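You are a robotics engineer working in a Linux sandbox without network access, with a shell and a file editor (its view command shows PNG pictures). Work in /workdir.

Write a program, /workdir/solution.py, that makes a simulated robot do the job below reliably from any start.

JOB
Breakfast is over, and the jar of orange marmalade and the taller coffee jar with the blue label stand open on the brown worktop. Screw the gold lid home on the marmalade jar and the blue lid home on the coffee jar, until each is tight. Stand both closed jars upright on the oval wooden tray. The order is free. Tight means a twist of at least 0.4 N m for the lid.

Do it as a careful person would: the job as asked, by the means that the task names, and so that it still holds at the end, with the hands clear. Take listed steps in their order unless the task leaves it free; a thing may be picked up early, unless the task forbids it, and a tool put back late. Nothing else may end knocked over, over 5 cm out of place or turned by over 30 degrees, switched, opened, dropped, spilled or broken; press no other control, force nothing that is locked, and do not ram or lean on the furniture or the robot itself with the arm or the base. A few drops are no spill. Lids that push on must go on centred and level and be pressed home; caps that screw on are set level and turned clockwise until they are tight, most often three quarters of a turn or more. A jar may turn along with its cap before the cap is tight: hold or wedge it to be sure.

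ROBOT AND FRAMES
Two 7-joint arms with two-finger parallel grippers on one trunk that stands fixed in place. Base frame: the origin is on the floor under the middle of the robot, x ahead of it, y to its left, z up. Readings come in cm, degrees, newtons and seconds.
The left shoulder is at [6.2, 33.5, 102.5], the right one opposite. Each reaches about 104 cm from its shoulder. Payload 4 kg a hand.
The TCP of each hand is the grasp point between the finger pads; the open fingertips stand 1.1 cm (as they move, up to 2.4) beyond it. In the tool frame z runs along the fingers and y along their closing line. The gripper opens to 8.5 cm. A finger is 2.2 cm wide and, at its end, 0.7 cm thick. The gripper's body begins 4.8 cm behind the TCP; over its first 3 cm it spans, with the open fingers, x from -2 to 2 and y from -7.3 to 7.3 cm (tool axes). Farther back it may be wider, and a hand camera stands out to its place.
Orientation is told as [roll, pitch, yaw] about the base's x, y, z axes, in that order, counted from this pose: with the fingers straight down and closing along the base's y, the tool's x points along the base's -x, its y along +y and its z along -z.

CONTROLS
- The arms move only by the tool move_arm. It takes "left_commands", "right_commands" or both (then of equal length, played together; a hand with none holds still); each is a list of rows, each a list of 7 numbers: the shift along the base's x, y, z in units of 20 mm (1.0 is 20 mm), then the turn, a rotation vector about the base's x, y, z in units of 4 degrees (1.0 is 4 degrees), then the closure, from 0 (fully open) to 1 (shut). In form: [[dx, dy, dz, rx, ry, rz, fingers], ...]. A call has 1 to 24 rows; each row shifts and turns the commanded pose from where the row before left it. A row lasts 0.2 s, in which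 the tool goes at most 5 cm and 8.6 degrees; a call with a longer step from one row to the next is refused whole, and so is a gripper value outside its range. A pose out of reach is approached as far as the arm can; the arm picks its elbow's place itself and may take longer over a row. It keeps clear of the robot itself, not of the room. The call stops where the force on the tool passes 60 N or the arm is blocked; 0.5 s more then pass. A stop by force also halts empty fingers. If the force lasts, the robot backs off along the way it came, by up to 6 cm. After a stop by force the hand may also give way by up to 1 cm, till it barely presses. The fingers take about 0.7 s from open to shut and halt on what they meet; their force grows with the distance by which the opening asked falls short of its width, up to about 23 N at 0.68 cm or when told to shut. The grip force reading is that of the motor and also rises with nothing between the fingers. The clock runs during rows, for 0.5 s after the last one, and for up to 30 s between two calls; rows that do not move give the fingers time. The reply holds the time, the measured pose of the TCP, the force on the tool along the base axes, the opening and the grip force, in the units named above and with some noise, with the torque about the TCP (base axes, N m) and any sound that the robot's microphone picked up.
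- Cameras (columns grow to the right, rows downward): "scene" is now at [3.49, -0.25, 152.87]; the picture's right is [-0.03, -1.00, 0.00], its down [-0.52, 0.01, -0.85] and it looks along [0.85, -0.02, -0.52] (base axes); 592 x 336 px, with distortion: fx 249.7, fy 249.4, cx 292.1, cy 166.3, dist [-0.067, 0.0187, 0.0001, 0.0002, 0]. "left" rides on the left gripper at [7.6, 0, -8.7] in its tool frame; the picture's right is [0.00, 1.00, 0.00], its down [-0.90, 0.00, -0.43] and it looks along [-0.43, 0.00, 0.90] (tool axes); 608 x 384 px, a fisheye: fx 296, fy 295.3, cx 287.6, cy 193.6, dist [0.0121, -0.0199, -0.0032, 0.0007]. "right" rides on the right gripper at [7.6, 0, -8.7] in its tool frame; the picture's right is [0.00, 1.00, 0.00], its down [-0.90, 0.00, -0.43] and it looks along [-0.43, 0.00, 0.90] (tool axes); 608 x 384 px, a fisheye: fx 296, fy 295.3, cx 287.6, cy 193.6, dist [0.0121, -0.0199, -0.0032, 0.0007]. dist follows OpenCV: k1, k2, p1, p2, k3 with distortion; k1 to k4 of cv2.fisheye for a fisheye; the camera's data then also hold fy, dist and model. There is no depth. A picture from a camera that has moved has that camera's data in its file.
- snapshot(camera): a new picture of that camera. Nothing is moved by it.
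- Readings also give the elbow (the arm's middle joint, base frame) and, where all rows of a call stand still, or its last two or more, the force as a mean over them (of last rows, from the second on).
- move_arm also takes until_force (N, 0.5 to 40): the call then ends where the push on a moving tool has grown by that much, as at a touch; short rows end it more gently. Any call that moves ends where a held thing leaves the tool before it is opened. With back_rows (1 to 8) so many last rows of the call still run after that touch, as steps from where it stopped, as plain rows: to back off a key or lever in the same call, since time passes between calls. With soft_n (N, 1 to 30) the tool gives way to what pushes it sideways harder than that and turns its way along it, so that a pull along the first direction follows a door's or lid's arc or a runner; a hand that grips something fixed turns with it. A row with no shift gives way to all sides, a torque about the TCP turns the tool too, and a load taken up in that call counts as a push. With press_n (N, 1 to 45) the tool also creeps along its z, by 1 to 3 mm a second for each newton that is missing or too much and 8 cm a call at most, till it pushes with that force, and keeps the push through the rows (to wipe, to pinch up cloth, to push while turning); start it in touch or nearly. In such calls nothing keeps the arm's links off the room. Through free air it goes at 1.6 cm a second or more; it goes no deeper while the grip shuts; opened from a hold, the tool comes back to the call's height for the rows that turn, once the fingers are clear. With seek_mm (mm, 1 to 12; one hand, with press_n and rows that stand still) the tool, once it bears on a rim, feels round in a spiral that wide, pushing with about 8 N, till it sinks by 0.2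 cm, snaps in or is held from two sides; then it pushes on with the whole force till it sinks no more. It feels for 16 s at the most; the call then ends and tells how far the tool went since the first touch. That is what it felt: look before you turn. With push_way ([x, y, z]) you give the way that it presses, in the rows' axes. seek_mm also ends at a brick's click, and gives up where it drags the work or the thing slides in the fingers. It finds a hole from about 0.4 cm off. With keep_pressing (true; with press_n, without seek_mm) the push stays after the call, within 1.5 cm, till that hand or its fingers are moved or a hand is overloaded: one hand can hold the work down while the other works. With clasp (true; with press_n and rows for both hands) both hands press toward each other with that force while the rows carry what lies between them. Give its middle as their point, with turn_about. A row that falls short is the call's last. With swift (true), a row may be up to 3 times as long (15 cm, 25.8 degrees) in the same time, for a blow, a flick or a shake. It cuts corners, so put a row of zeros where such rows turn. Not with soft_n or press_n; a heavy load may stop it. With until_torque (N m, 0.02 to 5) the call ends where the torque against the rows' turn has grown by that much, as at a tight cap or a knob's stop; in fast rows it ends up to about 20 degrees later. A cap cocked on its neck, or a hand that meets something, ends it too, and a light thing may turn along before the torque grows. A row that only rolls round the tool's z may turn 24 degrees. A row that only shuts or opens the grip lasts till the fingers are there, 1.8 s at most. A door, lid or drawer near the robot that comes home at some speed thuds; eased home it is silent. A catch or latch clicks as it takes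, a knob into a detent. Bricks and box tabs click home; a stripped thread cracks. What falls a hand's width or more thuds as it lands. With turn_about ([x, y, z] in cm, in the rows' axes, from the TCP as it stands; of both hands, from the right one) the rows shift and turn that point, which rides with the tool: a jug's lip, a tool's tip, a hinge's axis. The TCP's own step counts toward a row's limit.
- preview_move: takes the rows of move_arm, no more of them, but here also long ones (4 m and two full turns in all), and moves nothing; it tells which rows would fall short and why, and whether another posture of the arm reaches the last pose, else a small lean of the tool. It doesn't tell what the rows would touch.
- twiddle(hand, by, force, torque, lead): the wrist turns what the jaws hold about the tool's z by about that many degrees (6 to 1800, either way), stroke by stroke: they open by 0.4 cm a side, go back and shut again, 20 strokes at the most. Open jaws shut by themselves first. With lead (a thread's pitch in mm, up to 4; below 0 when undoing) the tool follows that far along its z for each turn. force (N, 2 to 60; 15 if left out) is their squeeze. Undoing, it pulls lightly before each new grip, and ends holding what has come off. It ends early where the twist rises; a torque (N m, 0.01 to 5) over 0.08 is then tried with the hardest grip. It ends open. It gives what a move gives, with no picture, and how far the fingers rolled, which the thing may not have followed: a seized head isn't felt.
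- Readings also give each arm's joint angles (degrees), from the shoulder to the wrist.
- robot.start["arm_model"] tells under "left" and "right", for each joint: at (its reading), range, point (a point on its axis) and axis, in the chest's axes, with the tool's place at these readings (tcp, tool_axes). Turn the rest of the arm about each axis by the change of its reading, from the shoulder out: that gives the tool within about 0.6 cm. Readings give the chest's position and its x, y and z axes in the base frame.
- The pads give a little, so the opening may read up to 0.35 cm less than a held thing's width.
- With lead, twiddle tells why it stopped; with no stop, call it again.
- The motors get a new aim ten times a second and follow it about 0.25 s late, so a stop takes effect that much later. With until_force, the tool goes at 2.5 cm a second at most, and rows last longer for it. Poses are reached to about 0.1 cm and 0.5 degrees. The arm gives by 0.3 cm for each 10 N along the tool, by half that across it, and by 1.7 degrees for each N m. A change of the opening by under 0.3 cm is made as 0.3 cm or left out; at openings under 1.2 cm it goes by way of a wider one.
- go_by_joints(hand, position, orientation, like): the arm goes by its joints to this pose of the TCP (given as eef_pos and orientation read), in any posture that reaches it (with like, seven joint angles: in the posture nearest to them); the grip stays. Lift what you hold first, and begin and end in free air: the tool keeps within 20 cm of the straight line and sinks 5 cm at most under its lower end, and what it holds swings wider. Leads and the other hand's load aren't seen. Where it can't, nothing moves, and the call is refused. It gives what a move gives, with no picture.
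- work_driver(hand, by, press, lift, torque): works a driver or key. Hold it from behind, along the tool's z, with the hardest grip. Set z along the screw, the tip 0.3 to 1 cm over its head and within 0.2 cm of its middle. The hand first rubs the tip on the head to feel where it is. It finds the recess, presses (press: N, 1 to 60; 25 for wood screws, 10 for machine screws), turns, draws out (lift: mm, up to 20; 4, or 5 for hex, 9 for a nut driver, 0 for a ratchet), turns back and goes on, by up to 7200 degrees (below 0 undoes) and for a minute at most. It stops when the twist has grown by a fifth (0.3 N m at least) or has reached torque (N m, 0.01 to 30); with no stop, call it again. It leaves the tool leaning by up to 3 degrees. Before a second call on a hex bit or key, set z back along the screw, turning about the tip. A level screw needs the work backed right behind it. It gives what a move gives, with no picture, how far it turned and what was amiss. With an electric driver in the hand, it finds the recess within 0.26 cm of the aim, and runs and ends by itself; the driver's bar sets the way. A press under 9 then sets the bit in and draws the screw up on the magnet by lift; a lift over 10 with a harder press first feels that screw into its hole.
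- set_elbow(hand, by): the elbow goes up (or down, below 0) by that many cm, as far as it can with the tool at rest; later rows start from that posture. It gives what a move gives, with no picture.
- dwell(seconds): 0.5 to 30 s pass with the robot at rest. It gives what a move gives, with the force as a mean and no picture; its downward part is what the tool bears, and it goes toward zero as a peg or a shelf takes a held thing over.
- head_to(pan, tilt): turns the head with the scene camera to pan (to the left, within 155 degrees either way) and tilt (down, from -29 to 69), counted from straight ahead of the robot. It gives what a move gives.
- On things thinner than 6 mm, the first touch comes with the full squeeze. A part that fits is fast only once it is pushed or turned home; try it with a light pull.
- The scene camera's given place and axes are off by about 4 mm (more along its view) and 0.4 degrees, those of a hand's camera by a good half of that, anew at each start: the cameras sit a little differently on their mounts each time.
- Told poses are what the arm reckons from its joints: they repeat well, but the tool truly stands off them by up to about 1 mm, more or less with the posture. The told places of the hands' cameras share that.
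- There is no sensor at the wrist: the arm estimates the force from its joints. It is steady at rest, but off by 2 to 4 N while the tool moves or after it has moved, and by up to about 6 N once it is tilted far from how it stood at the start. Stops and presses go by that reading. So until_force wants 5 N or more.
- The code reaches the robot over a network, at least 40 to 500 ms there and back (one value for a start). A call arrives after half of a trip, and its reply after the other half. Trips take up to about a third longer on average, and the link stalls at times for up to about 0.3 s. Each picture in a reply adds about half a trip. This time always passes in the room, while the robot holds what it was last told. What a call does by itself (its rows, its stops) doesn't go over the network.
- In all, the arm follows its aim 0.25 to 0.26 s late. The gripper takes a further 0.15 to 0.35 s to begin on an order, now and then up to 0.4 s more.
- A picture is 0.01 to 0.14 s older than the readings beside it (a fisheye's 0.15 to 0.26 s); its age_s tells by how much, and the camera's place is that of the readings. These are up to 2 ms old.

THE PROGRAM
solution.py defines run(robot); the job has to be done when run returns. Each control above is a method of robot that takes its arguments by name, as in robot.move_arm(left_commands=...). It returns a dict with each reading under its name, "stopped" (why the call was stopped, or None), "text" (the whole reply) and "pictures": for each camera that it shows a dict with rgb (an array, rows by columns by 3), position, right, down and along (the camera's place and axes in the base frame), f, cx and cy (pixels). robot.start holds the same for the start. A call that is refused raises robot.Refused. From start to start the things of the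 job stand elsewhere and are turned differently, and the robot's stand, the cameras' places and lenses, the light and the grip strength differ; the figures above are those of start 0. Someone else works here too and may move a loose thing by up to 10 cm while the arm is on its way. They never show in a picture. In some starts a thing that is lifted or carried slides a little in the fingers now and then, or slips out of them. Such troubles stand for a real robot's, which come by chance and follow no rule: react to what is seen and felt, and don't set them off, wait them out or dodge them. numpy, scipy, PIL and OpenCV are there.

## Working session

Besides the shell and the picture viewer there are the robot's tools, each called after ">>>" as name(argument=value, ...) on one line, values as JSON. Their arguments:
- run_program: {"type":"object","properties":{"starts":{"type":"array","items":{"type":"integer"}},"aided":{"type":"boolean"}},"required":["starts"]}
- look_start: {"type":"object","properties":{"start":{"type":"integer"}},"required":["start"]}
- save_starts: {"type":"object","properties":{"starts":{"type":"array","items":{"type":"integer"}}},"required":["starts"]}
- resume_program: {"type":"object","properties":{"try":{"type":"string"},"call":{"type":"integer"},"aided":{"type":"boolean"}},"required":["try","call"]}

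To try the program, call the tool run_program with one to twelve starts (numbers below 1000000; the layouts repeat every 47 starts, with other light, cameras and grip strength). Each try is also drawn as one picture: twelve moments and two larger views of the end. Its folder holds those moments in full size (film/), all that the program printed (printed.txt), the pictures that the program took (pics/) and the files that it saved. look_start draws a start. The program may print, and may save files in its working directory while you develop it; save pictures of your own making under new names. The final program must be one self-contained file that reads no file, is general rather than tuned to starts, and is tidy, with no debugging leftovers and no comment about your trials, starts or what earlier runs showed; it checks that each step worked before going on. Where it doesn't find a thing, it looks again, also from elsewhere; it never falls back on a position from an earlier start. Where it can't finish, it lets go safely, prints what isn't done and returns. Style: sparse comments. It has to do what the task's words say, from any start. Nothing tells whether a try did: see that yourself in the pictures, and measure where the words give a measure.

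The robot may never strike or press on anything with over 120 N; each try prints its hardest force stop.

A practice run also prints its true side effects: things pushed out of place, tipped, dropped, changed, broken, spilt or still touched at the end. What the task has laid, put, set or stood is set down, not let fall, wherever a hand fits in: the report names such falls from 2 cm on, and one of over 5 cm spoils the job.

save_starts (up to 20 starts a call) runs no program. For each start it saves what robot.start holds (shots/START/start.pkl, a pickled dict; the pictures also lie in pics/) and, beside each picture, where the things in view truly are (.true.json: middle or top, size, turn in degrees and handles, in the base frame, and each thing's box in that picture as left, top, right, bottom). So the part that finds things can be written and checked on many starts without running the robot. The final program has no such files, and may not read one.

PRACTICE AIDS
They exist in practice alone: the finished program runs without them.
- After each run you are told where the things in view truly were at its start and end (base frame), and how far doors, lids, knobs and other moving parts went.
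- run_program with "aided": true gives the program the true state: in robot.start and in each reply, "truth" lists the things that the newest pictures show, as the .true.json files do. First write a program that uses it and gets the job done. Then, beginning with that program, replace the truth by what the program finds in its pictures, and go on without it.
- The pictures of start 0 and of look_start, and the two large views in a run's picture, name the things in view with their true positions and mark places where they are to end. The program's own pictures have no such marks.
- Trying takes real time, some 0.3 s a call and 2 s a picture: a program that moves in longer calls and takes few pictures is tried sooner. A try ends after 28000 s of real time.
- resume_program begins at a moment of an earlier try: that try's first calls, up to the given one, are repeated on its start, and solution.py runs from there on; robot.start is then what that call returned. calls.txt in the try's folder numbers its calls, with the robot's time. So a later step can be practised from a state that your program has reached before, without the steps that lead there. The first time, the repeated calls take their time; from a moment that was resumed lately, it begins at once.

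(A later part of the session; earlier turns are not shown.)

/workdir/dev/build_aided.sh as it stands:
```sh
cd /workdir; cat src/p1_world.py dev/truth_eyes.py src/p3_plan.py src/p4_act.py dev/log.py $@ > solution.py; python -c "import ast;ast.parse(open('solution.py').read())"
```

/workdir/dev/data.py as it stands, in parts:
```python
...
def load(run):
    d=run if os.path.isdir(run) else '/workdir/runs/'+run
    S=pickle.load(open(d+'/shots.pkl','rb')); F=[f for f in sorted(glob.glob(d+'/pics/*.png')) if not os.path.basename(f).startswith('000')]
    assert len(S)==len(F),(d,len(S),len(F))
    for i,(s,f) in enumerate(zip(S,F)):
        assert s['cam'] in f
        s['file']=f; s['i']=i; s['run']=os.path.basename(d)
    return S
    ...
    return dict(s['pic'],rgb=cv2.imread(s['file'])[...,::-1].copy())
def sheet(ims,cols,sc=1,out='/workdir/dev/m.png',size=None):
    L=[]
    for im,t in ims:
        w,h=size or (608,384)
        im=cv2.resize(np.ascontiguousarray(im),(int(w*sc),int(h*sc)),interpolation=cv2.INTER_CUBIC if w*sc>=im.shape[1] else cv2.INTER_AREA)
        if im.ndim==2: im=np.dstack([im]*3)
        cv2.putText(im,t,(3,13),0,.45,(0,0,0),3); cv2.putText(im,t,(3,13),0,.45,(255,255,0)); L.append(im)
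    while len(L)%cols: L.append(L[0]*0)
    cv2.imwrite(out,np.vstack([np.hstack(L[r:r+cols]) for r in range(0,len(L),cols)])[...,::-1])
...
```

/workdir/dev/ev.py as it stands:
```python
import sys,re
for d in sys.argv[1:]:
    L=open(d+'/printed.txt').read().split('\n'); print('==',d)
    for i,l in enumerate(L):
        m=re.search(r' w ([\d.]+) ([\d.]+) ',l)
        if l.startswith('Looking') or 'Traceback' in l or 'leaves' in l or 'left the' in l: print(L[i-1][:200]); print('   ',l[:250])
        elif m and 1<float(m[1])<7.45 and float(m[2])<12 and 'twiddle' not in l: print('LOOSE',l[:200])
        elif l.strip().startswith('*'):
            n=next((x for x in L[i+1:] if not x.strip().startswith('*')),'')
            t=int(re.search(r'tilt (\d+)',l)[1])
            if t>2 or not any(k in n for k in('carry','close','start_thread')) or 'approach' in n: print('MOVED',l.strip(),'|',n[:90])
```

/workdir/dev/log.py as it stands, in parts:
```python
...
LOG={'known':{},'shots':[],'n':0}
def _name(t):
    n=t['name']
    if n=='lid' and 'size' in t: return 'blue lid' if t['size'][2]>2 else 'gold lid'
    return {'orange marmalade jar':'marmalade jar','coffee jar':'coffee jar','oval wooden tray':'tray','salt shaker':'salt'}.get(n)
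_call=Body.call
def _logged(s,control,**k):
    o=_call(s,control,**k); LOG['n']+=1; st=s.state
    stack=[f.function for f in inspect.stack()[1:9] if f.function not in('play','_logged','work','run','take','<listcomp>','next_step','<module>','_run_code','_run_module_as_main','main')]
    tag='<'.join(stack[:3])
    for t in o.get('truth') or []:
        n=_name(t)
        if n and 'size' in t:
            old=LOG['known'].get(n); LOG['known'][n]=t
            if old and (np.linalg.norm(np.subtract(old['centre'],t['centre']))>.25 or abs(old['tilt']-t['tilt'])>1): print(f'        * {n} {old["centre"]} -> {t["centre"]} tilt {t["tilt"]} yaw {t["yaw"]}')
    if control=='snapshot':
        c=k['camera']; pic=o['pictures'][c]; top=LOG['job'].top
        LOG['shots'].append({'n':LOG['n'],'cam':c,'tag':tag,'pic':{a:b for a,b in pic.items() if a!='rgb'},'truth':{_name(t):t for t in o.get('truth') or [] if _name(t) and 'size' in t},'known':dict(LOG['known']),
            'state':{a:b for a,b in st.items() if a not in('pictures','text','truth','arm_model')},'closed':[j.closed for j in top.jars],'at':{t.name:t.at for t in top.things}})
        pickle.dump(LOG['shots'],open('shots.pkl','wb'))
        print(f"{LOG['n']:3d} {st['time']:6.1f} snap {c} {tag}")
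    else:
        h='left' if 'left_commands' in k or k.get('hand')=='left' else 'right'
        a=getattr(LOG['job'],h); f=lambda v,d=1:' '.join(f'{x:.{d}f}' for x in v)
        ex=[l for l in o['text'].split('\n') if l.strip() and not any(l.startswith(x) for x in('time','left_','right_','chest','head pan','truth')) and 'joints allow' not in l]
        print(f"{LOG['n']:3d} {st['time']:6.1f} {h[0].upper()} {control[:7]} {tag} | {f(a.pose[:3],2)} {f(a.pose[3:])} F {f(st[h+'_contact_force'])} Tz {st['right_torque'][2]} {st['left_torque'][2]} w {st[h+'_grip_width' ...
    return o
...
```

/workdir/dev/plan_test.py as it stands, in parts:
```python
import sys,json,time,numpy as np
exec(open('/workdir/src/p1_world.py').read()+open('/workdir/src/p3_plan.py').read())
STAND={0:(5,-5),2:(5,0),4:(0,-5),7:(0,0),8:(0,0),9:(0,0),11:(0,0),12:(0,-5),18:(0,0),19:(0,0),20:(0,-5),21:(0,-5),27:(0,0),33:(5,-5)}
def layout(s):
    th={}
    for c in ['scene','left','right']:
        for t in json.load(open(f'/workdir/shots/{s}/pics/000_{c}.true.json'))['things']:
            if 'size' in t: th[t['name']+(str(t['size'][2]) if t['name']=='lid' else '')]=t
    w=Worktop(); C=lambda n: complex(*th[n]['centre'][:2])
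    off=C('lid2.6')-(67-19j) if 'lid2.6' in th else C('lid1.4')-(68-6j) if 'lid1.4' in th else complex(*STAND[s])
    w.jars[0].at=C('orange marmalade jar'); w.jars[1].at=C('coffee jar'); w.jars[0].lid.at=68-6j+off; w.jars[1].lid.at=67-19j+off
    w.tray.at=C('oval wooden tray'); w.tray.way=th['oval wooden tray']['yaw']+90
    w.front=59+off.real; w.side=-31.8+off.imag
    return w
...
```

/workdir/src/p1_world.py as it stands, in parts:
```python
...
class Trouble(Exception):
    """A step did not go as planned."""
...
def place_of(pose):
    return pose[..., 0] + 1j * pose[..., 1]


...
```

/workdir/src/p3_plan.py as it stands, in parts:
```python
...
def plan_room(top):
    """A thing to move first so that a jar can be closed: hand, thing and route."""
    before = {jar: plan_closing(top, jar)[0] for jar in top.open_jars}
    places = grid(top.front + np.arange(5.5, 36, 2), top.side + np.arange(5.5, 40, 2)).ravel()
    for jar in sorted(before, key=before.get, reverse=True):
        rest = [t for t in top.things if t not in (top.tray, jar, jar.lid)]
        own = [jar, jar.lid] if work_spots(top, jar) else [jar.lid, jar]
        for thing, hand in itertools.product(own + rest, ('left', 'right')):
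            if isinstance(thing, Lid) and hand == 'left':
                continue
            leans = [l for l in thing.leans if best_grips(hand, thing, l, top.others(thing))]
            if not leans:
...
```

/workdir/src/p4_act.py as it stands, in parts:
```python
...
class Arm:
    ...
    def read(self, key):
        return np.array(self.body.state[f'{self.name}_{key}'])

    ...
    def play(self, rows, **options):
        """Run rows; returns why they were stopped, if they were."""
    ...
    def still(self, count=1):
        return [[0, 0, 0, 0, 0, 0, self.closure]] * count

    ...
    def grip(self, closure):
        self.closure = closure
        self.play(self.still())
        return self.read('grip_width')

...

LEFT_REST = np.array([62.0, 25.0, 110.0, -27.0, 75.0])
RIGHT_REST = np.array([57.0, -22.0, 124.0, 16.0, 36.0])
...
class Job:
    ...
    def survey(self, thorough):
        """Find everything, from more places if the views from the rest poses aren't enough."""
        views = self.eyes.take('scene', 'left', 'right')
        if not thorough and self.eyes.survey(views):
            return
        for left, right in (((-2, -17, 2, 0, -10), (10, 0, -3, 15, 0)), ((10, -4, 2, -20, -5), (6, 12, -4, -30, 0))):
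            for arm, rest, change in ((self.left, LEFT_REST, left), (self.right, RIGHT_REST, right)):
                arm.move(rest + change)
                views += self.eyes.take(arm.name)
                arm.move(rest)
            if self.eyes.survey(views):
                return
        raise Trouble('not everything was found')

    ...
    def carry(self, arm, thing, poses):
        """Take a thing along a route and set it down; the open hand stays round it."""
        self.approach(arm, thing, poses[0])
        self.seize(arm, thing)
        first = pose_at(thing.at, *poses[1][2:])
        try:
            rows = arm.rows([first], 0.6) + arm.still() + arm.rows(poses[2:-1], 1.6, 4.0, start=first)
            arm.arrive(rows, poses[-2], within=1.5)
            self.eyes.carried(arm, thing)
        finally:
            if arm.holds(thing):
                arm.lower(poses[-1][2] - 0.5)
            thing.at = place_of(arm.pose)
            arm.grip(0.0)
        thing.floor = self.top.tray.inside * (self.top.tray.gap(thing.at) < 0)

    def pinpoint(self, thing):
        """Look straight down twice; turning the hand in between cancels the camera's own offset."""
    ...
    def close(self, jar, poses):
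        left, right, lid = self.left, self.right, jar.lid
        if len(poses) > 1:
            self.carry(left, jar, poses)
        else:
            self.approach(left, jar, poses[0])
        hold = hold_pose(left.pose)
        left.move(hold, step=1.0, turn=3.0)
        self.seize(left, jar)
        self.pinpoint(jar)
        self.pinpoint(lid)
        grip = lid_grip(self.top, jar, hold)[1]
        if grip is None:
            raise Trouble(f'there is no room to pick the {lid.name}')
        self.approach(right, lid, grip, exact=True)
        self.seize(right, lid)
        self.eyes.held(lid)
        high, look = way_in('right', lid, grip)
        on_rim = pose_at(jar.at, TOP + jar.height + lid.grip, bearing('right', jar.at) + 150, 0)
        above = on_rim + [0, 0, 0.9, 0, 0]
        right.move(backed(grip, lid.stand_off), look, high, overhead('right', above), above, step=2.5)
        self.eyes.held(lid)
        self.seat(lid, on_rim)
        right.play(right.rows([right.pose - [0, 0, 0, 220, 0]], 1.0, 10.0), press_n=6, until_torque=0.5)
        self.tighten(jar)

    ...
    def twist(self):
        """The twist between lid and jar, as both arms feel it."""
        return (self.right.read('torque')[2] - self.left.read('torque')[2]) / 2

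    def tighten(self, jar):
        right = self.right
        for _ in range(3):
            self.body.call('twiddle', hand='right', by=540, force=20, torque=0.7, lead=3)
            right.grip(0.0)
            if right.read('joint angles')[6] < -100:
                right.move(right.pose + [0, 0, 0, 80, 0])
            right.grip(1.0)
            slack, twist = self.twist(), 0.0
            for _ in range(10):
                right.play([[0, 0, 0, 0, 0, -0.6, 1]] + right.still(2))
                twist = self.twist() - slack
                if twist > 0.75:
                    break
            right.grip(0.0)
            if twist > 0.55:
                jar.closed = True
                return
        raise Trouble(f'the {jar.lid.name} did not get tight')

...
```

```bash
cd /workdir && python dev/ev.py runs/024_start* | cut -c1-230; for s in 2 5 6 10 13 14; do echo -n "$s pecks: "; grep -c "lower<seat" runs/024_start$s/printed.txt; grep -E "R move_ar tighten<close" runs/024_start$s/printed.txt | awk '{printf "%s/%s ", $17,$18}'; echo; done
```

```text
== runs/024_start10
MOVED * gold lid [64.3, -27.0, 96.6] -> [64.3, -26.9, 96.0] tilt 0 yaw 43.0 |  48   93.2 R move_ar arrive<move<seat | 64.29 -26.85 97.62 156.4 0.2 F 0.4 1.1 1.3 Tz 0.01
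MOVED * blue lid [64.5, -7.0, 103.3] -> [64.6, -6.9, 102.7] tilt 0 yaw 147.0 | 127  246.9 R move_ar arrive<move<seat | 64.53 -6.88 104.04 174.4 0.0 F 1.5 0.7 -1.3 Tz 0.0
== runs/024_start13
MOVED * gold lid [59.3, -26.6, 96.7] -> [59.2, -26.7, 96.1] tilt 0 yaw 41.0 |  48   88.2 R move_ar arrive<move<seat | 59.22 -26.68 97.66 157.4 -0.1 F 0.6 0.6 -0.8 Tz -0
MOVED * marmalade jar [72.1, -8.3, 91.5] -> [76.1, 21.8, 93.1] tilt 4 yaw 125.0 |  81  186.5 L move_ar arrive<carry | 76.05 21.79 94.14 -9.5 71.8 F 2.4 -0.7 -5.3 Tz -0.11 0
MOVED * gold lid [72.2, -8.3, 96.3] -> [75.8, 21.8, 97.9] tilt 4 yaw 156.0 |  81  186.5 L move_ar arrive<carry | 76.05 21.79 94.14 -9.5 71.8 F 2.4 -0.7 -5.3 Tz -0.11 0
MOVED * marmalade jar [76.1, 21.8, 93.1] -> [76.1, 21.8, 90.7] tilt 3 yaw 125.0 |  84  190.4 L move_ar lower<carry | 76.09 21.79 91.71 -9.4 71.9 F 3.5 -1.0 -1.6 Tz -0.04 0.
MOVED * gold lid [75.8, 21.8, 97.9] -> [75.9, 21.8, 95.5] tilt 3 yaw 156.0 |  84  190.4 L move_ar lower<carry | 76.09 21.79 91.71 -9.4 71.9 F 3.5 -1.0 -1.6 Tz -0.04 0.
MOVED * coffee jar [78.7, -27.7, 93.0] -> [67.4, -9.0, 94.1] tilt 4 yaw 39.0 | 101  219.4 L move_ar arrive<carry<close | 67.40 -8.94 92.44 -34.9 76.9 F 2.7 -0.2 -5.2 Tz 
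MOVED * coffee jar [67.4, -9.0, 94.1] -> [63.1, -4.3, 95.0] tilt 4 yaw 41.0 | 102  221.5 L move_ar arrive<carry<close | 63.01 -4.26 93.35 -33.5 76.8 F 3.4 -1.7 -5.0 Tz 
MOVED * coffee jar [63.1, -4.4, 95.0] -> [63.1, -4.4, 93.1] tilt 3 yaw 41.0 | 104  224.3 L move_ar lower<carry<close | 63.05 -4.37 91.43 -33.4 77.2 F 2.4 -0.6 -3.6 Tz 0
MOVED * blue lid [62.8, -4.2, 103.2] -> [62.6, -4.0, 102.7] tilt 0 yaw 133.0 | 128  264.4 R move_ar arrive<move<seat | 62.71 -4.05 104.02 177.6 -0.1 F 0.7 0.7 -0.9 Tz -0
MOVED * blue lid [62.6, -4.0, 102.4] -> [62.6, -4.0, 102.7] tilt 0 yaw 133.0 | 130  267.8 R move_ar arrive<move<seat | 62.64 -4.03 104.01 177.6 -0.4 F 1.0 -0.3 -1.3 Tz -
MOVED * coffee jar [62.7, -4.1, 93.0] -> [72.8, 8.3, 95.5] tilt 9 yaw 55.0 | 160  334.7 L move_ar arrive<carry | 72.99 8.26 94.82 -21.0 77.1 F 2.3 -1.0 -5.3 Tz -0.09 0
MOVED * blue lid [62.7, -4.1, 100.2] -> [74.0, 8.1, 102.6] tilt 9 yaw -123.0 | 160  334.7 L move_ar arrive<carry | 72.99 8.26 94.82 -21.0 77.1 F 2.3 -1.0 -5.3 Tz -0.09 0
MOVED * coffee jar [72.8, 8.3, 95.5] -> [72.9, 8.2, 93.9] tilt 9 yaw 55.0 | 163  338.2 L move_ar lower<carry | 73.01 8.24 93.23 -21.0 77.2 F 2.6 -1.4 -3.6 Tz -0.03 0.
MOVED * blue lid [74.0, 8.1, 102.6] -> [74.0, 8.1, 101.0] tilt 9 yaw -123.0 | 163  338.2 L move_ar lower<carry | 73.01 8.24 93.23 -21.0 77.2 F 2.6 -1.4 -3.6 Tz -0.03 0.
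MOVED * coffee jar [72.9, 8.2, 93.9] -> [72.2, 8.4, 93.8] tilt 5 yaw 54.0 | 164  339.5 L move_ar grip<carry | 72.95 8.23 93.36 -20.9 77.2 F -0.2 -1.0 1.2 Tz -0.03 0.2
MOVED * blue lid [74.0, 8.1, 101.0] -> [72.8, 8.4, 100.9] tilt 5 yaw -124.0 | 164  339.5 L move_ar grip<carry | 72.95 8.23 93.36 -20.9 77.2 F -0.2 -1.0 1.2 Tz -0.03 0.2
MOVED * coffee jar [72.2, 8.4, 93.8] -> [70.7, 8.7, 93.5] tilt 0 yaw 35.0 | 165  341.4 L move_ar arrive<move<withdraw | 62.95 12.16 95.63 -20.8 77.1 F 4.4 -1.9 -0.7 T
MOVED * blue lid [72.8, 8.4, 100.9] -> [70.7, 8.7, 100.7] tilt 0 yaw -143.0 | 165  341.4 L move_ar arrive<move<withdraw | 62.95 12.16 95.63 -20.8 77.1 F 4.4 -1.9 -0.7 T
== runs/024_start14
MOVED * gold lid [64.3, -26.8, 96.6] -> [64.2, -26.8, 96.0] tilt 1 yaw 43.0 |  48   92.0 R move_ar arrive<move<seat | 64.25 -26.81 97.60 156.9 -0.1 F 1.2 0.4 1.9 Tz 0.0
MOVED * coffee jar [69.5, -8.5, 94.1] -> [64.5, -6.9, 94.0] tilt 3 yaw 13.0 | 100  208.0 L move_ar arrive<carry<close | 64.45 -6.93 92.33 -34.6 77.1 F -0.9 -4.2 -5.0 Tz
MOVED * blue lid [65.0, -7.1, 103.2] -> [64.7, -7.2, 102.7] tilt 0 yaw 146.0 | 126  252.8 R move_ar arrive<move<seat | 64.71 -7.26 104.09 173.9 0.0 F 0.6 0.5 -1.2 Tz 0.1
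== runs/024_start2
MOVED * gold lid [69.3, -17.9, 96.6] -> [69.4, -17.8, 96.1] tilt 0 yaw -1.0 |  85  130.6 R move_ar arrive<move<seat | 69.33 -17.74 97.66 164.2 0.1 F 0.1 -0.3 0.4 Tz 0.1
MOVED * gold lid [69.4, -17.7, 95.8] -> [69.4, -17.7, 96.1] tilt 0 yaw -1.0 |  87  133.6 R move_ar arrive<move<seat | 69.35 -17.71 97.73 163.9 0.1 F -0.2 -0.7 0.3 Tz -0
MOVED * blue lid [69.6, -24.3, 104.0] -> [69.6, -24.4, 103.4] tilt 0 yaw 107.0 | 206  329.9 R move_ar arrive<move<seat | 69.50 -24.31 103.98 158.2 -0.1 F -0.7 -0.3 1.0 Tz 
== runs/024_start5
MOVED * blue lid [69.5, -26.4, 103.2] -> [69.6, -26.3, 102.7] tilt 1 yaw 39.0 |  83  124.5 R move_ar arrive<move<seat | 69.62 -26.23 104.05 156.6 -0.2 F 1.5 0.8 -0.3 Tz 0
MOVED * gold lid [72.8, -25.4, 96.5] -> [72.9, -25.6, 96.1] tilt 1 yaw 14.0 | 158  262.9 R move_ar arrive<move<seat | 72.92 -25.51 97.66 156.7 -0.2 F 1.2 1.5 0.5 Tz 0.1
== runs/024_start6
MOVED * gold lid [59.1, -26.8, 96.7] -> [59.1, -26.7, 96.1] tilt 0 yaw 41.0 |  67  124.4 R move_ar arrive<move<seat | 59.24 -26.74 97.70 157.2 0.2 F 1.0 -1.4 2.3 Tz -0.
MOVED * blue lid [62.8, -4.5, 103.4] -> [63.0, -4.5, 102.8] tilt 0 yaw 133.0 | 143  276.4 R move_ar arrive<move<seat | 63.05 -4.46 104.03 177.0 -0.2 F 1.5 -1.5 1.4 Tz -0
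MOVED * blue lid [62.9, -4.4, 102.4] -> [62.9, -4.5, 102.7] tilt 0 yaw 133.0 | 145  279.7 R move_ar arrive<move<seat | 63.07 -4.44 103.96 177.0 -0.0 F 1.1 -1.7 0.4 Tz -0
MOVED * blue lid [62.8, -4.6, 102.4] -> [62.8, -4.5, 102.7] tilt 0 yaw 133.0 | 148  284.1 R move_ar arrive<move<seat | 62.93 -4.52 103.99 177.0 -0.0 F 1.5 0.3 1.3 Tz -0.
MOVED * blue lid [62.8, -4.5, 102.4] -> [62.8, -4.4, 102.7] tilt 1 yaw 133.0 | 151  288.8 R move_ar arrive<move<seat | 62.95 -4.44 103.97 177.5 0.2 F 2.2 0.1 1.4 Tz -0.0
MOVED * blue lid [63.0, -4.6, 102.4] -> [62.9, -4.6, 102.7] tilt 1 yaw 133.0 | 154  293.4 R move_ar arrive<move<seat | 63.05 -4.55 103.94 177.0 -0.3 F 0.7 -0.5 0.9 Tz 0.
MOVED * blue lid [62.8, -4.3, 102.4] -> [62.8, -4.3, 102.7] tilt 1 yaw 133.0 | 157  297.9 R move_ar arrive<move<seat | 62.92 -4.31 103.98 177.0 0.2 F 2.3 1.7 0.9 Tz -0.0
MOVED * blue lid [62.8, -4.3, 102.7] -> [63.1, -4.5, 102.7] tilt 0 yaw 133.0 | 158  299.1 R move_ar arrive<move<seat | 63.27 -4.46 103.98 177.0 0.2 F 2.0 0.9 2.1 Tz 0.01
MOVED * blue lid [63.2, -4.5, 102.4] -> [63.2, -4.5, 102.7] tilt 1 yaw 133.0 | 160  302.6 R move_ar arrive<move<seat | 63.29 -4.54 103.93 177.0 0.2 F 1.6 -0.6 0.9 Tz -0.
MOVED * blue lid [63.2, -4.5, 102.7] -> [62.7, -4.4, 102.7] tilt 0 yaw 133.0 | 161  303.9 R move_ar arrive<move<seat | 62.80 -4.39 103.95 177.0 -0.3 F 1.0 -0.9 2.7 Tz -0
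MOVED * blue lid [62.7, -4.4, 102.4] -> [62.6, -4.4, 102.7] tilt 0 yaw 132.0 | 163  307.5 R move_ar arrive<move<seat | 62.76 -4.44 103.91 177.0 -0.2 F 1.9 -1.2 1.7 Tz -0
MOVED * blue lid [62.6, -4.4, 102.7] -> [63.1, -4.4, 102.8] tilt 1 yaw 132.0 | 164  308.8 R move_ar arrive<move<seat | 63.17 -4.37 104.02 177.0 -0.1 F 2.2 -0.8 1.6 Tz -0
2 pecks: 5
0.6/-0.77 0.79/-0.76 0.51/-0.62 0.22/-0.42 0.31/-0.72 0.95/-1.32 0.53/-0.31 1.18/-0.97 
5 pecks: 4
0.71/-1.01 1.35/-1.64 0.76/-0.75 1.41/-1.3 
6 pecks: 11
0.66/-1.22 0.67/-0.9 
10 pecks: 4
0.61/-0.85 0.67/-0.48 0.42/-0.54 0.25/-0.7 0.54/-1.23 0.59/-1.03 1.23/-1.75 
13 pecks: 5
0.49/-0.63 0.23/-0.44 0.24/-0.39 0.42/-0.47 0.81/-0.83 0.53/-0.45 1.02/-1.1 
14 pecks: 4
0.76/-0.64 0.6/-0.81 0.85/-0.88 0.76/-0.48 0.91/-0.7 0.74/-0.54 0.65/-0.6 0.92/-0.65 1.11/-0.76 
```

```bash
cd /workdir && cat > dev/moved.py <<'E'
import sys,json,glob,numpy as np
sys.path.insert(0,'/workdir/dev'); from data import *
for d in sys.argv[1:]:
    S=load(d); s=int(d.split('start')[-1])%47; th={}
    for c in ['scene','left','right']:
        for t in json.load(open(f'/workdir/shots/{s}/pics/000_{c}.true.json'))['things']:
            if 'size' in t:
                n=t['name']; n={'orange marmalade jar':'marmalade jar','oval wooden tray':'tray'}.get(n,n)
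                if n=='lid': n='blue lid' if t['size'][2]>2 else 'gold lid'
                th[n]=t
    k=S[4]['known']
    print(d,{n:round(float(np.linalg.norm(np.subtract(k[n]['centre'],th[n]['centre']))),1) for n in k if n in th})
E
python dev/moved.py runs/019* runs/024*; python - <<'E'
import re
p='/workdir/dev/log.py'; s=open(p).read()
s=s.replace("def _name(t):","_f=open('log.txt','w')\ndef dprint(*a): print(*a,file=_f,flush=True)\n_print=print\ndef _name(t):")
s=s.replace(": print(f'        *",": dprint(f'        *").replace('        print(f"{LOG','        dprint(f"{LOG')
s=s.replace("def dprint(*a): print(*a,file=_f,flush=True)\n_print=print\n","_print=print\ndef dprint(*a): _print(*a,file=_f,flush=True)\ndef print(*a): _print(LOG['n'],*a); dprint(*a)\n")
s=s.replace("abs(old['tilt']-t['tilt'])>1)","abs(old['tilt']-t['tilt'])>1 or ('tighten' in tag and old['yaw']!=t['yaw']))")
open(p,'w').write(s)
p='/workdir/dev/ev.py'; s=open(p).read()
s=s.replace("printed.txt","log.txt").replace("('carry','close','start_thread')","('carry','close','start_thread','seat','tighten')")
open(p,'w').write(s)
p='/workdir/src/p4_act.py'; s=open(p).read()
s=s.replace("LEFT_REST = np.array([62.0, 25.0, 110.0, -27.0, 75.0])","LEFT_REST = np.array([66.0, 23.0, 112.0, -20.0, 68.0])")
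s=s.replace("(((-2, -17, 2, 0, -10), (10, 0, -3, 15, 0)), ((10, -4, 2, -20, -5),","(((-6, -15, 0, -7, -3), (10, 0, -3, 15, 0)), ((6, -2, 0, -27, 2),")
s=s.replace('''                twist = self.twist() - slack
                if twist > 0.75:''','''                twist = max(twist, self.twist() - slack)
                if twist > 0.7:''')
s=s.replace('''        self.pinpoint(jar)
''','''        self.pinpoint(jar)
        if abs(jar.at - place_of(hold)) > 1.0:
            raise Trouble(f'the {jar.name} is not well between the fingers')
''')
s=s.replace('''            arm.grip(0.0)
        thing.floor''','''            arm.grip(0.0)
            arm.play(arm.still(5))
        thing.floor''')
open(p,'w').write(s)
p='/workdir/src/p3_plan.py'; s=open(p).read()
s=s.replace("top.side + np.arange(5.5, 40, 2)","top.side + np.arange(5.5, 38, 2)")
open(p,'w').write(s)
E
bash dev/build_aided.sh
```

```text
runs/019_start1 {'marmalade jar': 0.0, 'tray': 0.0, 'coffee jar': 0.0, 'blue lid': 0.0}
runs/019_start2 {'marmalade jar': 0.0, 'tray': 0.0, 'coffee jar': 0.0}
runs/019_start3 {'marmalade jar': 0.0, 'tray': 0.0, 'coffee jar': 0.0, 'gold lid': 0.0, 'blue lid': 0.0}
runs/019_start8 {'marmalade jar': 0.0, 'tray': 0.0, 'coffee jar': 0.0}
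runs/024_start10 {'marmalade jar': 0.0, 'tray': 0.0, 'coffee jar': 0.0, 'gold lid': 0.0, 'blue lid': 0.0}
runs/024_start13 {'marmalade jar': 0.0, 'tray': 0.0, 'coffee jar': 0.0, 'gold lid': 0.0, 'blue lid': 0.0}
runs/024_start14 {'marmalade jar': 0.0, 'tray': 0.0, 'coffee jar': 0.0, 'blue lid': 0.0}
runs/024_start2 {'marmalade jar': 0.0, 'tray': 0.0, 'coffee jar': 0.0}
runs/024_start5 {'marmalade jar': 0.0, 'tray': 0.0, 'coffee jar': 0.0, 'gold lid': 0.0, 'blue lid': 0.0}
runs/024_start6 {'marmalade jar': 0.0, 'tray': 0.0, 'coffee jar': 0.0, 'blue lid': 0.0, 'gold lid': 0.0}
```

>>> run_program(starts=[0,4,7,9,11,12,15,16,17,18,19,20], aided=true)

```text
start 0: the program ran to its end; ended at 641 s after 323 calls; force stops 0; side effects: none; picture: runs/025_start0/film.png
truly, at the start (base frame, cm): orange marmalade jar middle [86.3, -18.7, 89.9], turned -4.0 degrees; oval wooden tray middle [84.0, 8.0, 85.6], turned -90.0 degrees; coffee jar middle [93.9, -32.3, 92.9], turned 58.0 degrees; lid middle [73.0, -11.0, 85.5], turned -90.0 degrees
truly, at the end (base frame, cm): orange marmalade jar middle [90.2, 7.9, 90.5], turned 52.0 degrees; oval wooden tray middle [84.0, 8.0, 85.6], turned -90.0 degrees; coffee jar middle [78.0, 8.0, 93.5], turned 85.0 degrees; lid middle [78.0, 8.0, 100.7], turned 169.0 degrees; salt shaker middle [84.0, 30.0, 89.2], turned -90.0 degrees; lid middle [90.2, 7.9, 95.3], turned 127.0 degrees; sliding worktop middle [84.7, -6.1, 83.7], slid to 0.0 (shut 0.0, open 30.5)
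truly, parts that move: sliding worktop slides from 0 (shut) to 305 (open) mm: 0 at the start, 0 to 0 on the way, 0 at the end; passenger headrest slides from 0 (shut) to 60 (open) mm: -0 at the start, -0 to -0 on the way, -0 at the end; narrow seat headrest slides from 0 (shut) to 60 (open) mm: -0 at the start, -0 to -0 on the way, -0 at the end; plate drawer slides from 0 (shut) to 300 (open) mm: 0 at the start, 0 to 0 on the way, 0 at the end
74 Looking again: there is no room to pick the gold lid.
241 Looking again: there is no room to pick the blue lid.

start 4: the program ran to its end; ended at 489 s after 237 calls; force stops 0; side effects: none; picture: runs/025_start4/film.png
truly, at the start (base frame, cm): orange marmalade jar middle [96.0, -19.3, 89.9], turned 65.0 degrees; oval wooden tray middle [74.3, 11.0, 85.6], turned -91.0 degrees; coffee jar middle [83.3, -27.1, 92.9], turned 147.0 degrees
truly, at the end (base frame, cm): orange marmalade jar middle [68.3, 10.9, 90.5], turned 92.0 degrees; oval wooden tray middle [74.3, 11.0, 85.6], turned -91.0 degrees; coffee jar middle [80.2, 11.0, 93.5], turned -177.0 degrees; lid middle [68.3, 10.9, 95.3], turned 114.0 degrees; lid middle [80.2, 11.0, 100.7], turned 170.0 degrees; salt shaker middle [64.4, 46.0, 89.2], turned -90.0 degrees; sliding worktop middle [79.7, -1.1, 83.7], slid to 0.0 (shut 0.0, open 30.5); narrow seat headrest middle [109.8, 28.3, 109.1], slid to -0.0 (shut 0.0, open 6.0)
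truly, parts that move: sliding worktop slides from 0 (shut) to 305 (open) mm: 0 at the start, 0 to 0 on the way, 0 at the end; narrow seat headrest slides from 0 (shut) to 60 (open) mm: -0 at the start, -0 to -0 on the way, -0 at the end; passenger headrest slides from 0 (shut) to 60 (open) mm: -0 at the start, -0 to -0 on the way, -0 at the end; plate drawer slides from 0 (shut) to 300 (open) mm: 0 at the start, 0 to 0 on the way, 0 at the end

start 7: the program ran to its end; ended at 364 s after 193 calls; force stops 0; side effects: none; picture: runs/025_start7/film.png
truly, at the start (base frame, cm): orange marmalade jar middle [92.3, -11.3, 89.9], turned 139.0 degrees; oval wooden tray middle [78.0, 12.5, 85.6], turned -90.0 degrees; coffee jar middle [85.7, -26.3, 92.9], turned -158.0 degrees
truly, at the end (base frame, cm): orange marmalade jar middle [82.8, 12.4, 90.5], turned 147.0 degrees; oval wooden tray middle [78.0, 12.4, 85.6], turned -90.0 degrees; coffee jar middle [72.0, 12.0, 93.5], turned -145.0 degrees; lid middle [72.0, 12.0, 100.7], turned -138.0 degrees; lid middle [82.8, 12.4, 95.3], turned -143.0 degrees; salt shaker middle [84.9, 41.0, 89.2], turned -90.0 degrees; sliding worktop middle [79.7, -6.1, 83.7], slid to 0.01 (shut 0.0, open 30.5); narrow seat headrest middle [109.8, 23.3, 109.1], slid to -0.0 (shut 0.0, open 6.0)
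truly, parts that move: sliding worktop slides from 0 (shut) to 305 (open) mm: 0 at the start, 0 to 0.1 on the way, 0.1 at the end; narrow seat headrest slides from 0 (shut) to 60 (open) mm: -0 at the start, -0 to -0 on the way, -0 at the end; passenger headrest slides from 0 (shut) to 60 (open) mm: -0 at the start, -0 to -0 on the way, -0 at the end; plate drawer slides from 0 (shut) to 300 (open) mm: 0 at the start, 0 to 0 on the way, 0 at the end

start 9: the program ran to its end; ended at 552 s after 281 calls; force stops 0; side effects: none; picture: runs/025_start9/film.png
truly, at the start (base frame, cm): orange marmalade jar middle [82.7, -7.4, 89.9], turned 163.0 degrees; oval wooden tray middle [92.3, 14.1, 85.6], turned -81.0 degrees; coffee jar middle [92.9, -23.0, 92.9], turned 157.0 degrees
truly, at the end (base frame, cm): orange marmalade jar middle [83.5, 11.1, 90.5], turned -164.0 degrees; oval wooden tray middle [92.3, 14.1, 85.6], turned -81.0 degrees; coffee jar middle [93.9, 15.6, 93.5], turned -116.0 degrees; lid middle [83.5, 11.1, 95.3], turned 166.0 degrees; lid middle [93.9, 15.6, 100.7], turned -155.0 degrees; sliding worktop middle [84.7, -1.1, 83.7], slid to 0.0 (shut 0.0, open 30.5); salt shaker middle [95.5, 46.0, 89.2], turned -90.0 degrees
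truly, parts that move: sliding worktop slides from 0 (shut) to 305 (open) mm: 0 at the start, 0 to 0 on the way, 0 at the end; passenger headrest slides from 0 (shut) to 60 (open) mm: -0 at the start, -0 to -0 on the way, -0 at the end; plate drawer slides from 0 (shut) to 300 (open) mm: 0 at the start, 0 to 0 on the way, 0 at the end; narrow seat headrest slides from 0 (shut) to 60 (open) mm: -0 at the start, -0 to -0 on the way, -0 at the end
174 Looking again: there is no room to pick the blue lid.

start 11: the program ran to its end; ended at 381 s after 187 calls; force stops 0; side effects: none; picture: runs/025_start11/film.png
truly, at the start (base frame, cm): orange marmalade jar middle [84.6, -0.8, 89.9], turned 86.0 degrees; oval wooden tray middle [82.2, 16.9, 85.6], turned -89.0 degrees; coffee jar middle [94.0, -14.5, 92.9], turned 95.0 degrees
truly, at the end (base frame, cm): orange marmalade jar middle [88.4, 16.9, 90.5], turned 93.0 degrees; oval wooden tray middle [82.2, 16.9, 85.6], turned -89.0 degrees; coffee jar middle [76.3, 16.7, 93.5], turned 109.0 degrees; lid middle [76.3, 16.7, 100.7], turned -105.0 degrees; lid middle [88.4, 16.9, 95.3], turned 163.0 degrees; sliding worktop middle [79.7, -1.0, 83.7], slid to 0.0 (shut 0.0, open 30.5); narrow seat headrest middle [109.8, 28.3, 109.1], slid to -0.0 (shut 0.0, open 6.0); salt shaker middle [79.0, 59.0, 89.2], turned -90.0 degrees
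truly, parts that move: sliding worktop slides from 0 (shut) to 305 (open) mm: 0 at the start, 0 to 0 on the way, 0 at the end; narrow seat headrest slides from 0 (shut) to 60 (open) mm: -0 at the start, -0 to -0 on the way, -0 at the end; passenger headrest slides from 0 (shut) to 60 (open) mm: -0 at the start, -0 to -0 on the way, -0 at the end; plate drawer slides from 0 (shut) to 300 (open) mm: 0 at the start, 0 to 0 on the way, 0 at the end

start 12: the program ran to its end; ended at 447 s after 210 calls; force stops 0; side effects: none; picture: runs/025_start12/film.png
truly, at the start (base frame, cm): orange marmalade jar middle [95.1, -16.7, 89.9], turned 99.0 degrees; oval wooden tray middle [88.4, 7.1, 85.6], turned -175.0 degrees; coffee jar middle [83.9, -24.4, 92.9], turned 82.0 degrees
truly, at the end (base frame, cm): orange marmalade jar middle [85.4, -0.4, 90.5], turned 127.0 degrees; oval wooden tray middle [88.4, 7.1, 85.6], turned -175.0 degrees; coffee jar middle [88.6, 13.1, 93.5], turned 122.0 degrees; lid middle [88.6, 13.1, 100.7], turned 113.0 degrees; salt shaker middle [63.0, 41.0, 89.2], turned -90.0 degrees; lid middle [85.4, -0.4, 95.3], turned 133.0 degrees; sliding worktop middle [79.7, -6.1, 83.7], slid to 0.0 (shut 0.0, open 30.5); narrow seat headrest middle [109.8, 23.3, 109.1], slid to -0.0 (shut 0.0, open 6.0)
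truly, parts that move: sliding worktop slides from 0 (shut) to 305 (open) mm: 0 at the start, 0 to 0 on the way, 0 at the end; narrow seat headrest slides from 0 (shut) to 60 (open) mm: -0 at the start, -0 to -0 on the way, -0 at the end; passenger headrest slides from 0 (shut) to 60 (open) mm: -0 at the start, -0 to -0 on the way, -0 at the end; plate drawer slides from 0 (shut) to 300 (open) mm: 0 at the start, 0 to 0 on the way, 0 at the end

start 15: the program ran to its end; ended at 334 s after 175 calls; force stops 0; side effects: none; picture: runs/025_start15/film.png
truly, at the start (base frame, cm): orange marmalade jar middle [82.3, -7.8, 89.9], turned 86.0 degrees; oval wooden tray middle [86.4, 15.5, 85.6], turned 178.0 degrees; coffee jar middle [88.6, -18.6, 92.9], turned 54.0 degrees; lid middle [67.0, -19.0, 86.1], turned -90.0 degrees; lid middle [68.0, -6.0, 85.5], turned -90.0 degrees
truly, at the end (base frame, cm): orange marmalade jar middle [86.3, 21.4, 90.5], turned 101.0 degrees; oval wooden tray middle [86.4, 15.5, 85.6], turned 178.0 degrees; coffee jar middle [83.5, 7.9, 93.5], turned 58.0 degrees; lid middle [83.5, 7.9, 100.7], turned -118.0 degrees; lid middle [86.3, 21.4, 95.3], turned 155.0 degrees; salt shaker middle [79.0, 51.8, 89.2], turned -90.0 degrees; sliding worktop middle [79.7, -1.1, 83.7], slid to 0.0 (shut 0.0, open 30.5); narrow seat headrest middle [109.8, 28.3, 109.1], slid to -0.0 (shut 0.0, open 6.0)
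truly, parts that move: sliding worktop slides from 0 (shut) to 305 (open) mm: 0 at the start, 0 to 0 on the way, 0 at the end; narrow seat headrest slides from 0 (shut) to 60 (open) mm: -0 at the start, -0 to -0 on the way, -0 at the end; passenger headrest slides from 0 (shut) to 60 (open) mm: -0 at the start, -0 to -0 on the way, -0 at the end; plate drawer slides from 0 (shut) to 300 (open) mm: 0 at the start, 0 to 0 on the way, 0 at the end

start 16: the program ran to its end; ended at 329 s after 190 calls; force stops 0; side effects: none; picture: runs/025_start16/film.png
truly, at the start (base frame, cm): orange marmalade jar middle [93.6, -11.6, 89.9], turned 25.0 degrees; oval wooden tray middle [79.0, 13.0, 85.6], turned -90.0 degrees; coffee jar middle [76.9, -19.0, 92.9], turned -80.0 degrees; lid middle [67.0, -19.0, 86.1], turned -90.0 degrees; lid middle [68.0, -6.0, 85.5], turned -90.0 degrees
truly, at the end (base frame, cm): orange marmalade jar middle [85.0, 12.9, 90.5], turned 66.0 degrees; oval wooden tray middle [79.0, 13.0, 85.6], turned -90.0 degrees; coffee jar middle [72.9, 12.9, 93.5], turned -35.0 degrees; lid middle [72.9, 12.9, 100.7], turned -105.0 degrees; lid middle [85.0, 12.9, 95.3], turned 167.0 degrees; salt shaker middle [69.9, 46.0, 89.2], turned -90.0 degrees; sliding worktop middle [79.7, -1.1, 83.7], slid to 0.01 (shut 0.0, open 30.5); narrow seat headrest middle [109.8, 28.3, 109.1], slid to -0.0 (shut 0.0, open 6.0)
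truly, parts that move: sliding worktop slides from 0 (shut) to 305 (open) mm: 0 at the start, 0 to 0.1 on the way, 0.1 at the end; narrow seat headrest slides from 0 (shut) to 60 (open) mm: -0 at the start, -0 to -0 on the way, -0 at the end; passenger headrest slides from 0 (shut) to 60 (open) mm: -0 at the start, -0 to -0 on the way, -0 at the end; plate drawer slides from 0 (shut) to 300 (open) mm: 0 at the start, 0 to 0 on the way, 0 at the end

start 17: the program ran to its end; ended at 376 s after 208 calls; force stops 0; side effects: none; picture: runs/025_start17/film.png
truly, at the start (base frame, cm): orange marmalade jar middle [80.8, -15.6, 89.9], turned -60.0 degrees; oval wooden tray middle [79.0, 8.0, 85.6], turned -90.0 degrees; coffee jar middle [95.6, -18.3, 92.9], turned -47.0 degrees; lid middle [67.0, -24.0, 86.1], turned -90.0 degrees; lid middle [68.0, -11.0, 85.5], turned -90.0 degrees
truly, at the end (base frame, cm): orange marmalade jar middle [85.0, 8.0, 90.5], turned -50.0 degrees; oval wooden tray middle [79.0, 8.0, 85.6], turned -90.0 degrees; coffee jar middle [73.0, 7.9, 93.5], turned -36.0 degrees; lid middle [73.0, 7.9, 100.7], turned -139.0 degrees; lid middle [85.0, 8.0, 95.3], turned -109.0 degrees; salt shaker middle [79.0, 35.8, 89.2], turned -90.0 degrees; sliding worktop middle [79.7, -6.1, 83.7], slid to 0.0 (shut 0.0, open 30.5); narrow seat headrest middle [109.8, 23.3, 109.1], slid to -0.0 (shut 0.0, open 6.0)
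truly, parts that move: sliding worktop slides from 0 (shut) to 305 (open) mm: 0 at the start, 0 to 0 on the way, 0 at the end; narrow seat headrest slides from 0 (shut) to 60 (open) mm: -0 at the start, -0 to -0 on the way, -0 at the end; passenger headrest slides from 0 (shut) to 60 (open) mm: -0 at the start, -0 to -0 on the way, -0 at the end; plate drawer slides from 0 (shut) to 300 (open) mm: 0 at the start, 0 to 0 on the way, 0 at the end

start 18: the program ran to its end; ended at 72 s after 47 calls; force stops 0; side effects: pressed on wall right with the arm or base; picture: runs/025_start18/film.png
truly, at the start (base frame, cm): orange marmalade jar middle [90.0, -18.6, 89.9], turned -36.0 degrees; oval wooden tray middle [79.0, 13.0, 85.6], turned -90.0 degrees; coffee jar middle [76.3, -20.8, 92.9], turned 96.0 degrees
truly, at the end (base frame, cm): orange marmalade jar middle [90.0, -18.6, 89.9], turned -36.0 degrees; oval wooden tray middle [79.0, 13.0, 85.6], turned -90.0 degrees; coffee jar middle [76.3, -20.8, 92.9], turned 96.0 degrees; lid middle [63.6, -10.1, 86.8], turned -19.0 degrees; lid middle [68.1, -5.9, 85.5], turned -90.0 degrees; sliding worktop middle [79.7, -1.0, 83.7], slid to 0.0 (shut 0.0, open 30.5); salt shaker middle [94.7, 46.0, 89.2], turned -90.0 degrees; narrow seat headrest middle [109.8, 28.3, 109.1], slid to -0.0 (shut 0.0, open 6.0)
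truly, parts that move: sliding worktop slides from 0 (shut) to 305 (open) mm: 0 at the start, 0 to 0 on the way, 0 at the end; narrow seat headrest slides from 0 (shut) to 60 (open) mm: -0 at the start, -0 to -0 on the way, -0 at the end
king again: the right hand did not arrive (stopped in row 3 (right hand): the arm was blocked (upper arm on something outside); the commanded pose is now the measured one).
35 Looking again: the right hand did not arrive (stopped in row 2 (right hand): the arm was blocked (upper arm on something outside); the commanded pose is now the measured one).
36 Looking again: the right hand did not arrive (stopped in row 3 (right hand): the arm was blocked (upper arm on something outside); the commanded pose is now the measured one).
37 Looking again: the right hand did not arrive (stopped in row 2 (right hand): the arm was blocked (upper arm on something outside); the commanded pose is now the measured one).
38 Looking again: the right hand did not arrive (stopped in row 3 (right hand): the arm was blocked (upper arm on something outside); the commanded pose is now the measured one).
39 Looking again: the right hand did not arrive (stopped in row 2 (right hand): the arm was blocked (upper arm on something outside); the commanded pose is now the measured one).
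40 Looking again: the right hand did not arrive (stopped in row 2 (right hand): the arm was blocked (upper arm on something outside); the commanded pose is now the measured one).
41 Looking again: the right hand did not arrive (stopped in row 3 (right hand): the arm was blocked (upper arm on something outside); the commanded pose is now the measured one).
42 Looking again: the right hand did not arrive (stopped in row 2 (right hand): the arm was blocked (upper arm on something outside); the commanded pose is now the measured one).
43 Looking again: the right hand did not arrive (stopped in row 3 (right hand): the arm was blocked (upper arm on something outside); the commanded pose is now the measured one).
44 Looking again: the right hand did not arrive (stopped in row 3 (right hand): the arm was blocked (upper arm on something outside); the commanded pose is now the measured one).
45 Looking again: the right hand did not arrive (stopped in row 2 (right hand): the arm was blocked (upper arm on something outside); the commanded pose is now the measured one).
46 Looking again: the right hand did not arrive (stopped in row 3 (right hand): the arm was blocked (upper arm on something outside); the commanded pose is now the measured one).
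47 Looking again: the right hand did not arrive (stopped in row 2 (right hand): the arm was blocked (upper arm on something outside); the commanded pose is now the measured one).

start 19: the program ran to its end; ended at 383 s after 189 calls; force stops 0; side effects: none; picture: runs/025_start19/film.png
truly, at the start (base frame, cm): orange marmalade jar middle [86.9, -7.3, 89.9], turned 123.0 degrees; oval wooden tray middle [76.7, 16.6, 85.6], turned 101.0 degrees; coffee jar middle [78.9, -23.1, 92.9], turned 101.0 degrees
truly, at the end (base frame, cm): orange marmalade jar middle [82.6, 18.2, 90.5], turned 163.0 degrees; oval wooden tray middle [76.7, 16.6, 85.6], turned 101.0 degrees; coffee jar middle [70.8, 15.1, 93.5], turned 149.0 degrees; lid middle [70.8, 15.1, 100.8], turned -111.0 degrees; lid middle [82.6, 18.2, 95.3], turned 174.0 degrees; sliding worktop middle [79.7, -1.0, 83.7], slid to 0.0 (shut 0.0, open 30.5); narrow seat headrest middle [109.8, 28.3, 109.1], slid to -0.0 (shut 0.0, open 6.0)
truly, parts that move: sliding worktop slides from 0 (shut) to 305 (open) mm: 0 at the start, 0 to 0 on the way, 0 at the end; narrow seat headrest slides from 0 (shut) to 60 (open) mm: -0 at the start, -0 to -0 on the way, -0 at the end; passenger headrest slides from 0 (shut) to 60 (open) mm: -0 at the start, -0 to -0 on the way, -0 at the end; plate drawer slides from 0 (shut) to 300 (open) mm: 0 at the start, 0 to 0 on the way, 0 at the end

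start 20: the program ran to its end; ended at 408 s after 215 calls; force stops 0; side effects: none; picture: runs/025_start20/film.png
truly, at the start (base frame, cm): orange marmalade jar middle [76.5, -31.0, 89.9], turned 13.0 degrees; oval wooden tray middle [86.7, 9.4, 85.6], turned 102.0 degrees; coffee jar middle [89.2, -25.3, 92.9], turned 64.0 degrees
truly, at the end (base frame, cm): orange marmalade jar middle [92.9, 10.9, 90.5], turned 61.0 degrees; oval wooden tray middle [86.7, 9.4, 85.6], turned 102.0 degrees; coffee jar middle [80.5, 7.8, 93.5], turned 85.0 degrees; lid middle [80.5, 7.8, 100.7], turned -135.0 degrees; lid middle [92.9, 10.9, 95.3], turned -113.0 degrees; salt shaker middle [88.7, 41.0, 89.2], turned -90.0 degrees; sliding worktop middle [79.7, -6.1, 83.7], slid to 0.01 (shut 0.0, open 30.5); narrow seat headrest middle [109.8, 23.3, 109.1], slid to -0.0 (shut 0.0, open 6.0)
truly, parts that move: sliding worktop slides from 0 (shut) to 305 (open) mm: 0 at the start, 0 to 0.1 on the way, 0.1 at the end; narrow seat headrest slides from 0 (shut) to 60 (open) mm: -0 at the start, -0 to -0 on the way, -0 at the end; passenger headrest slides from 0 (shut) to 60 (open) mm: -0 at the start, -0 to -0 on the way, -0 at the end; plate drawer slides from 0 (shut) to 300 (open) mm: 0 at the start, 0 to 0 on the way, 0 at the end
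```

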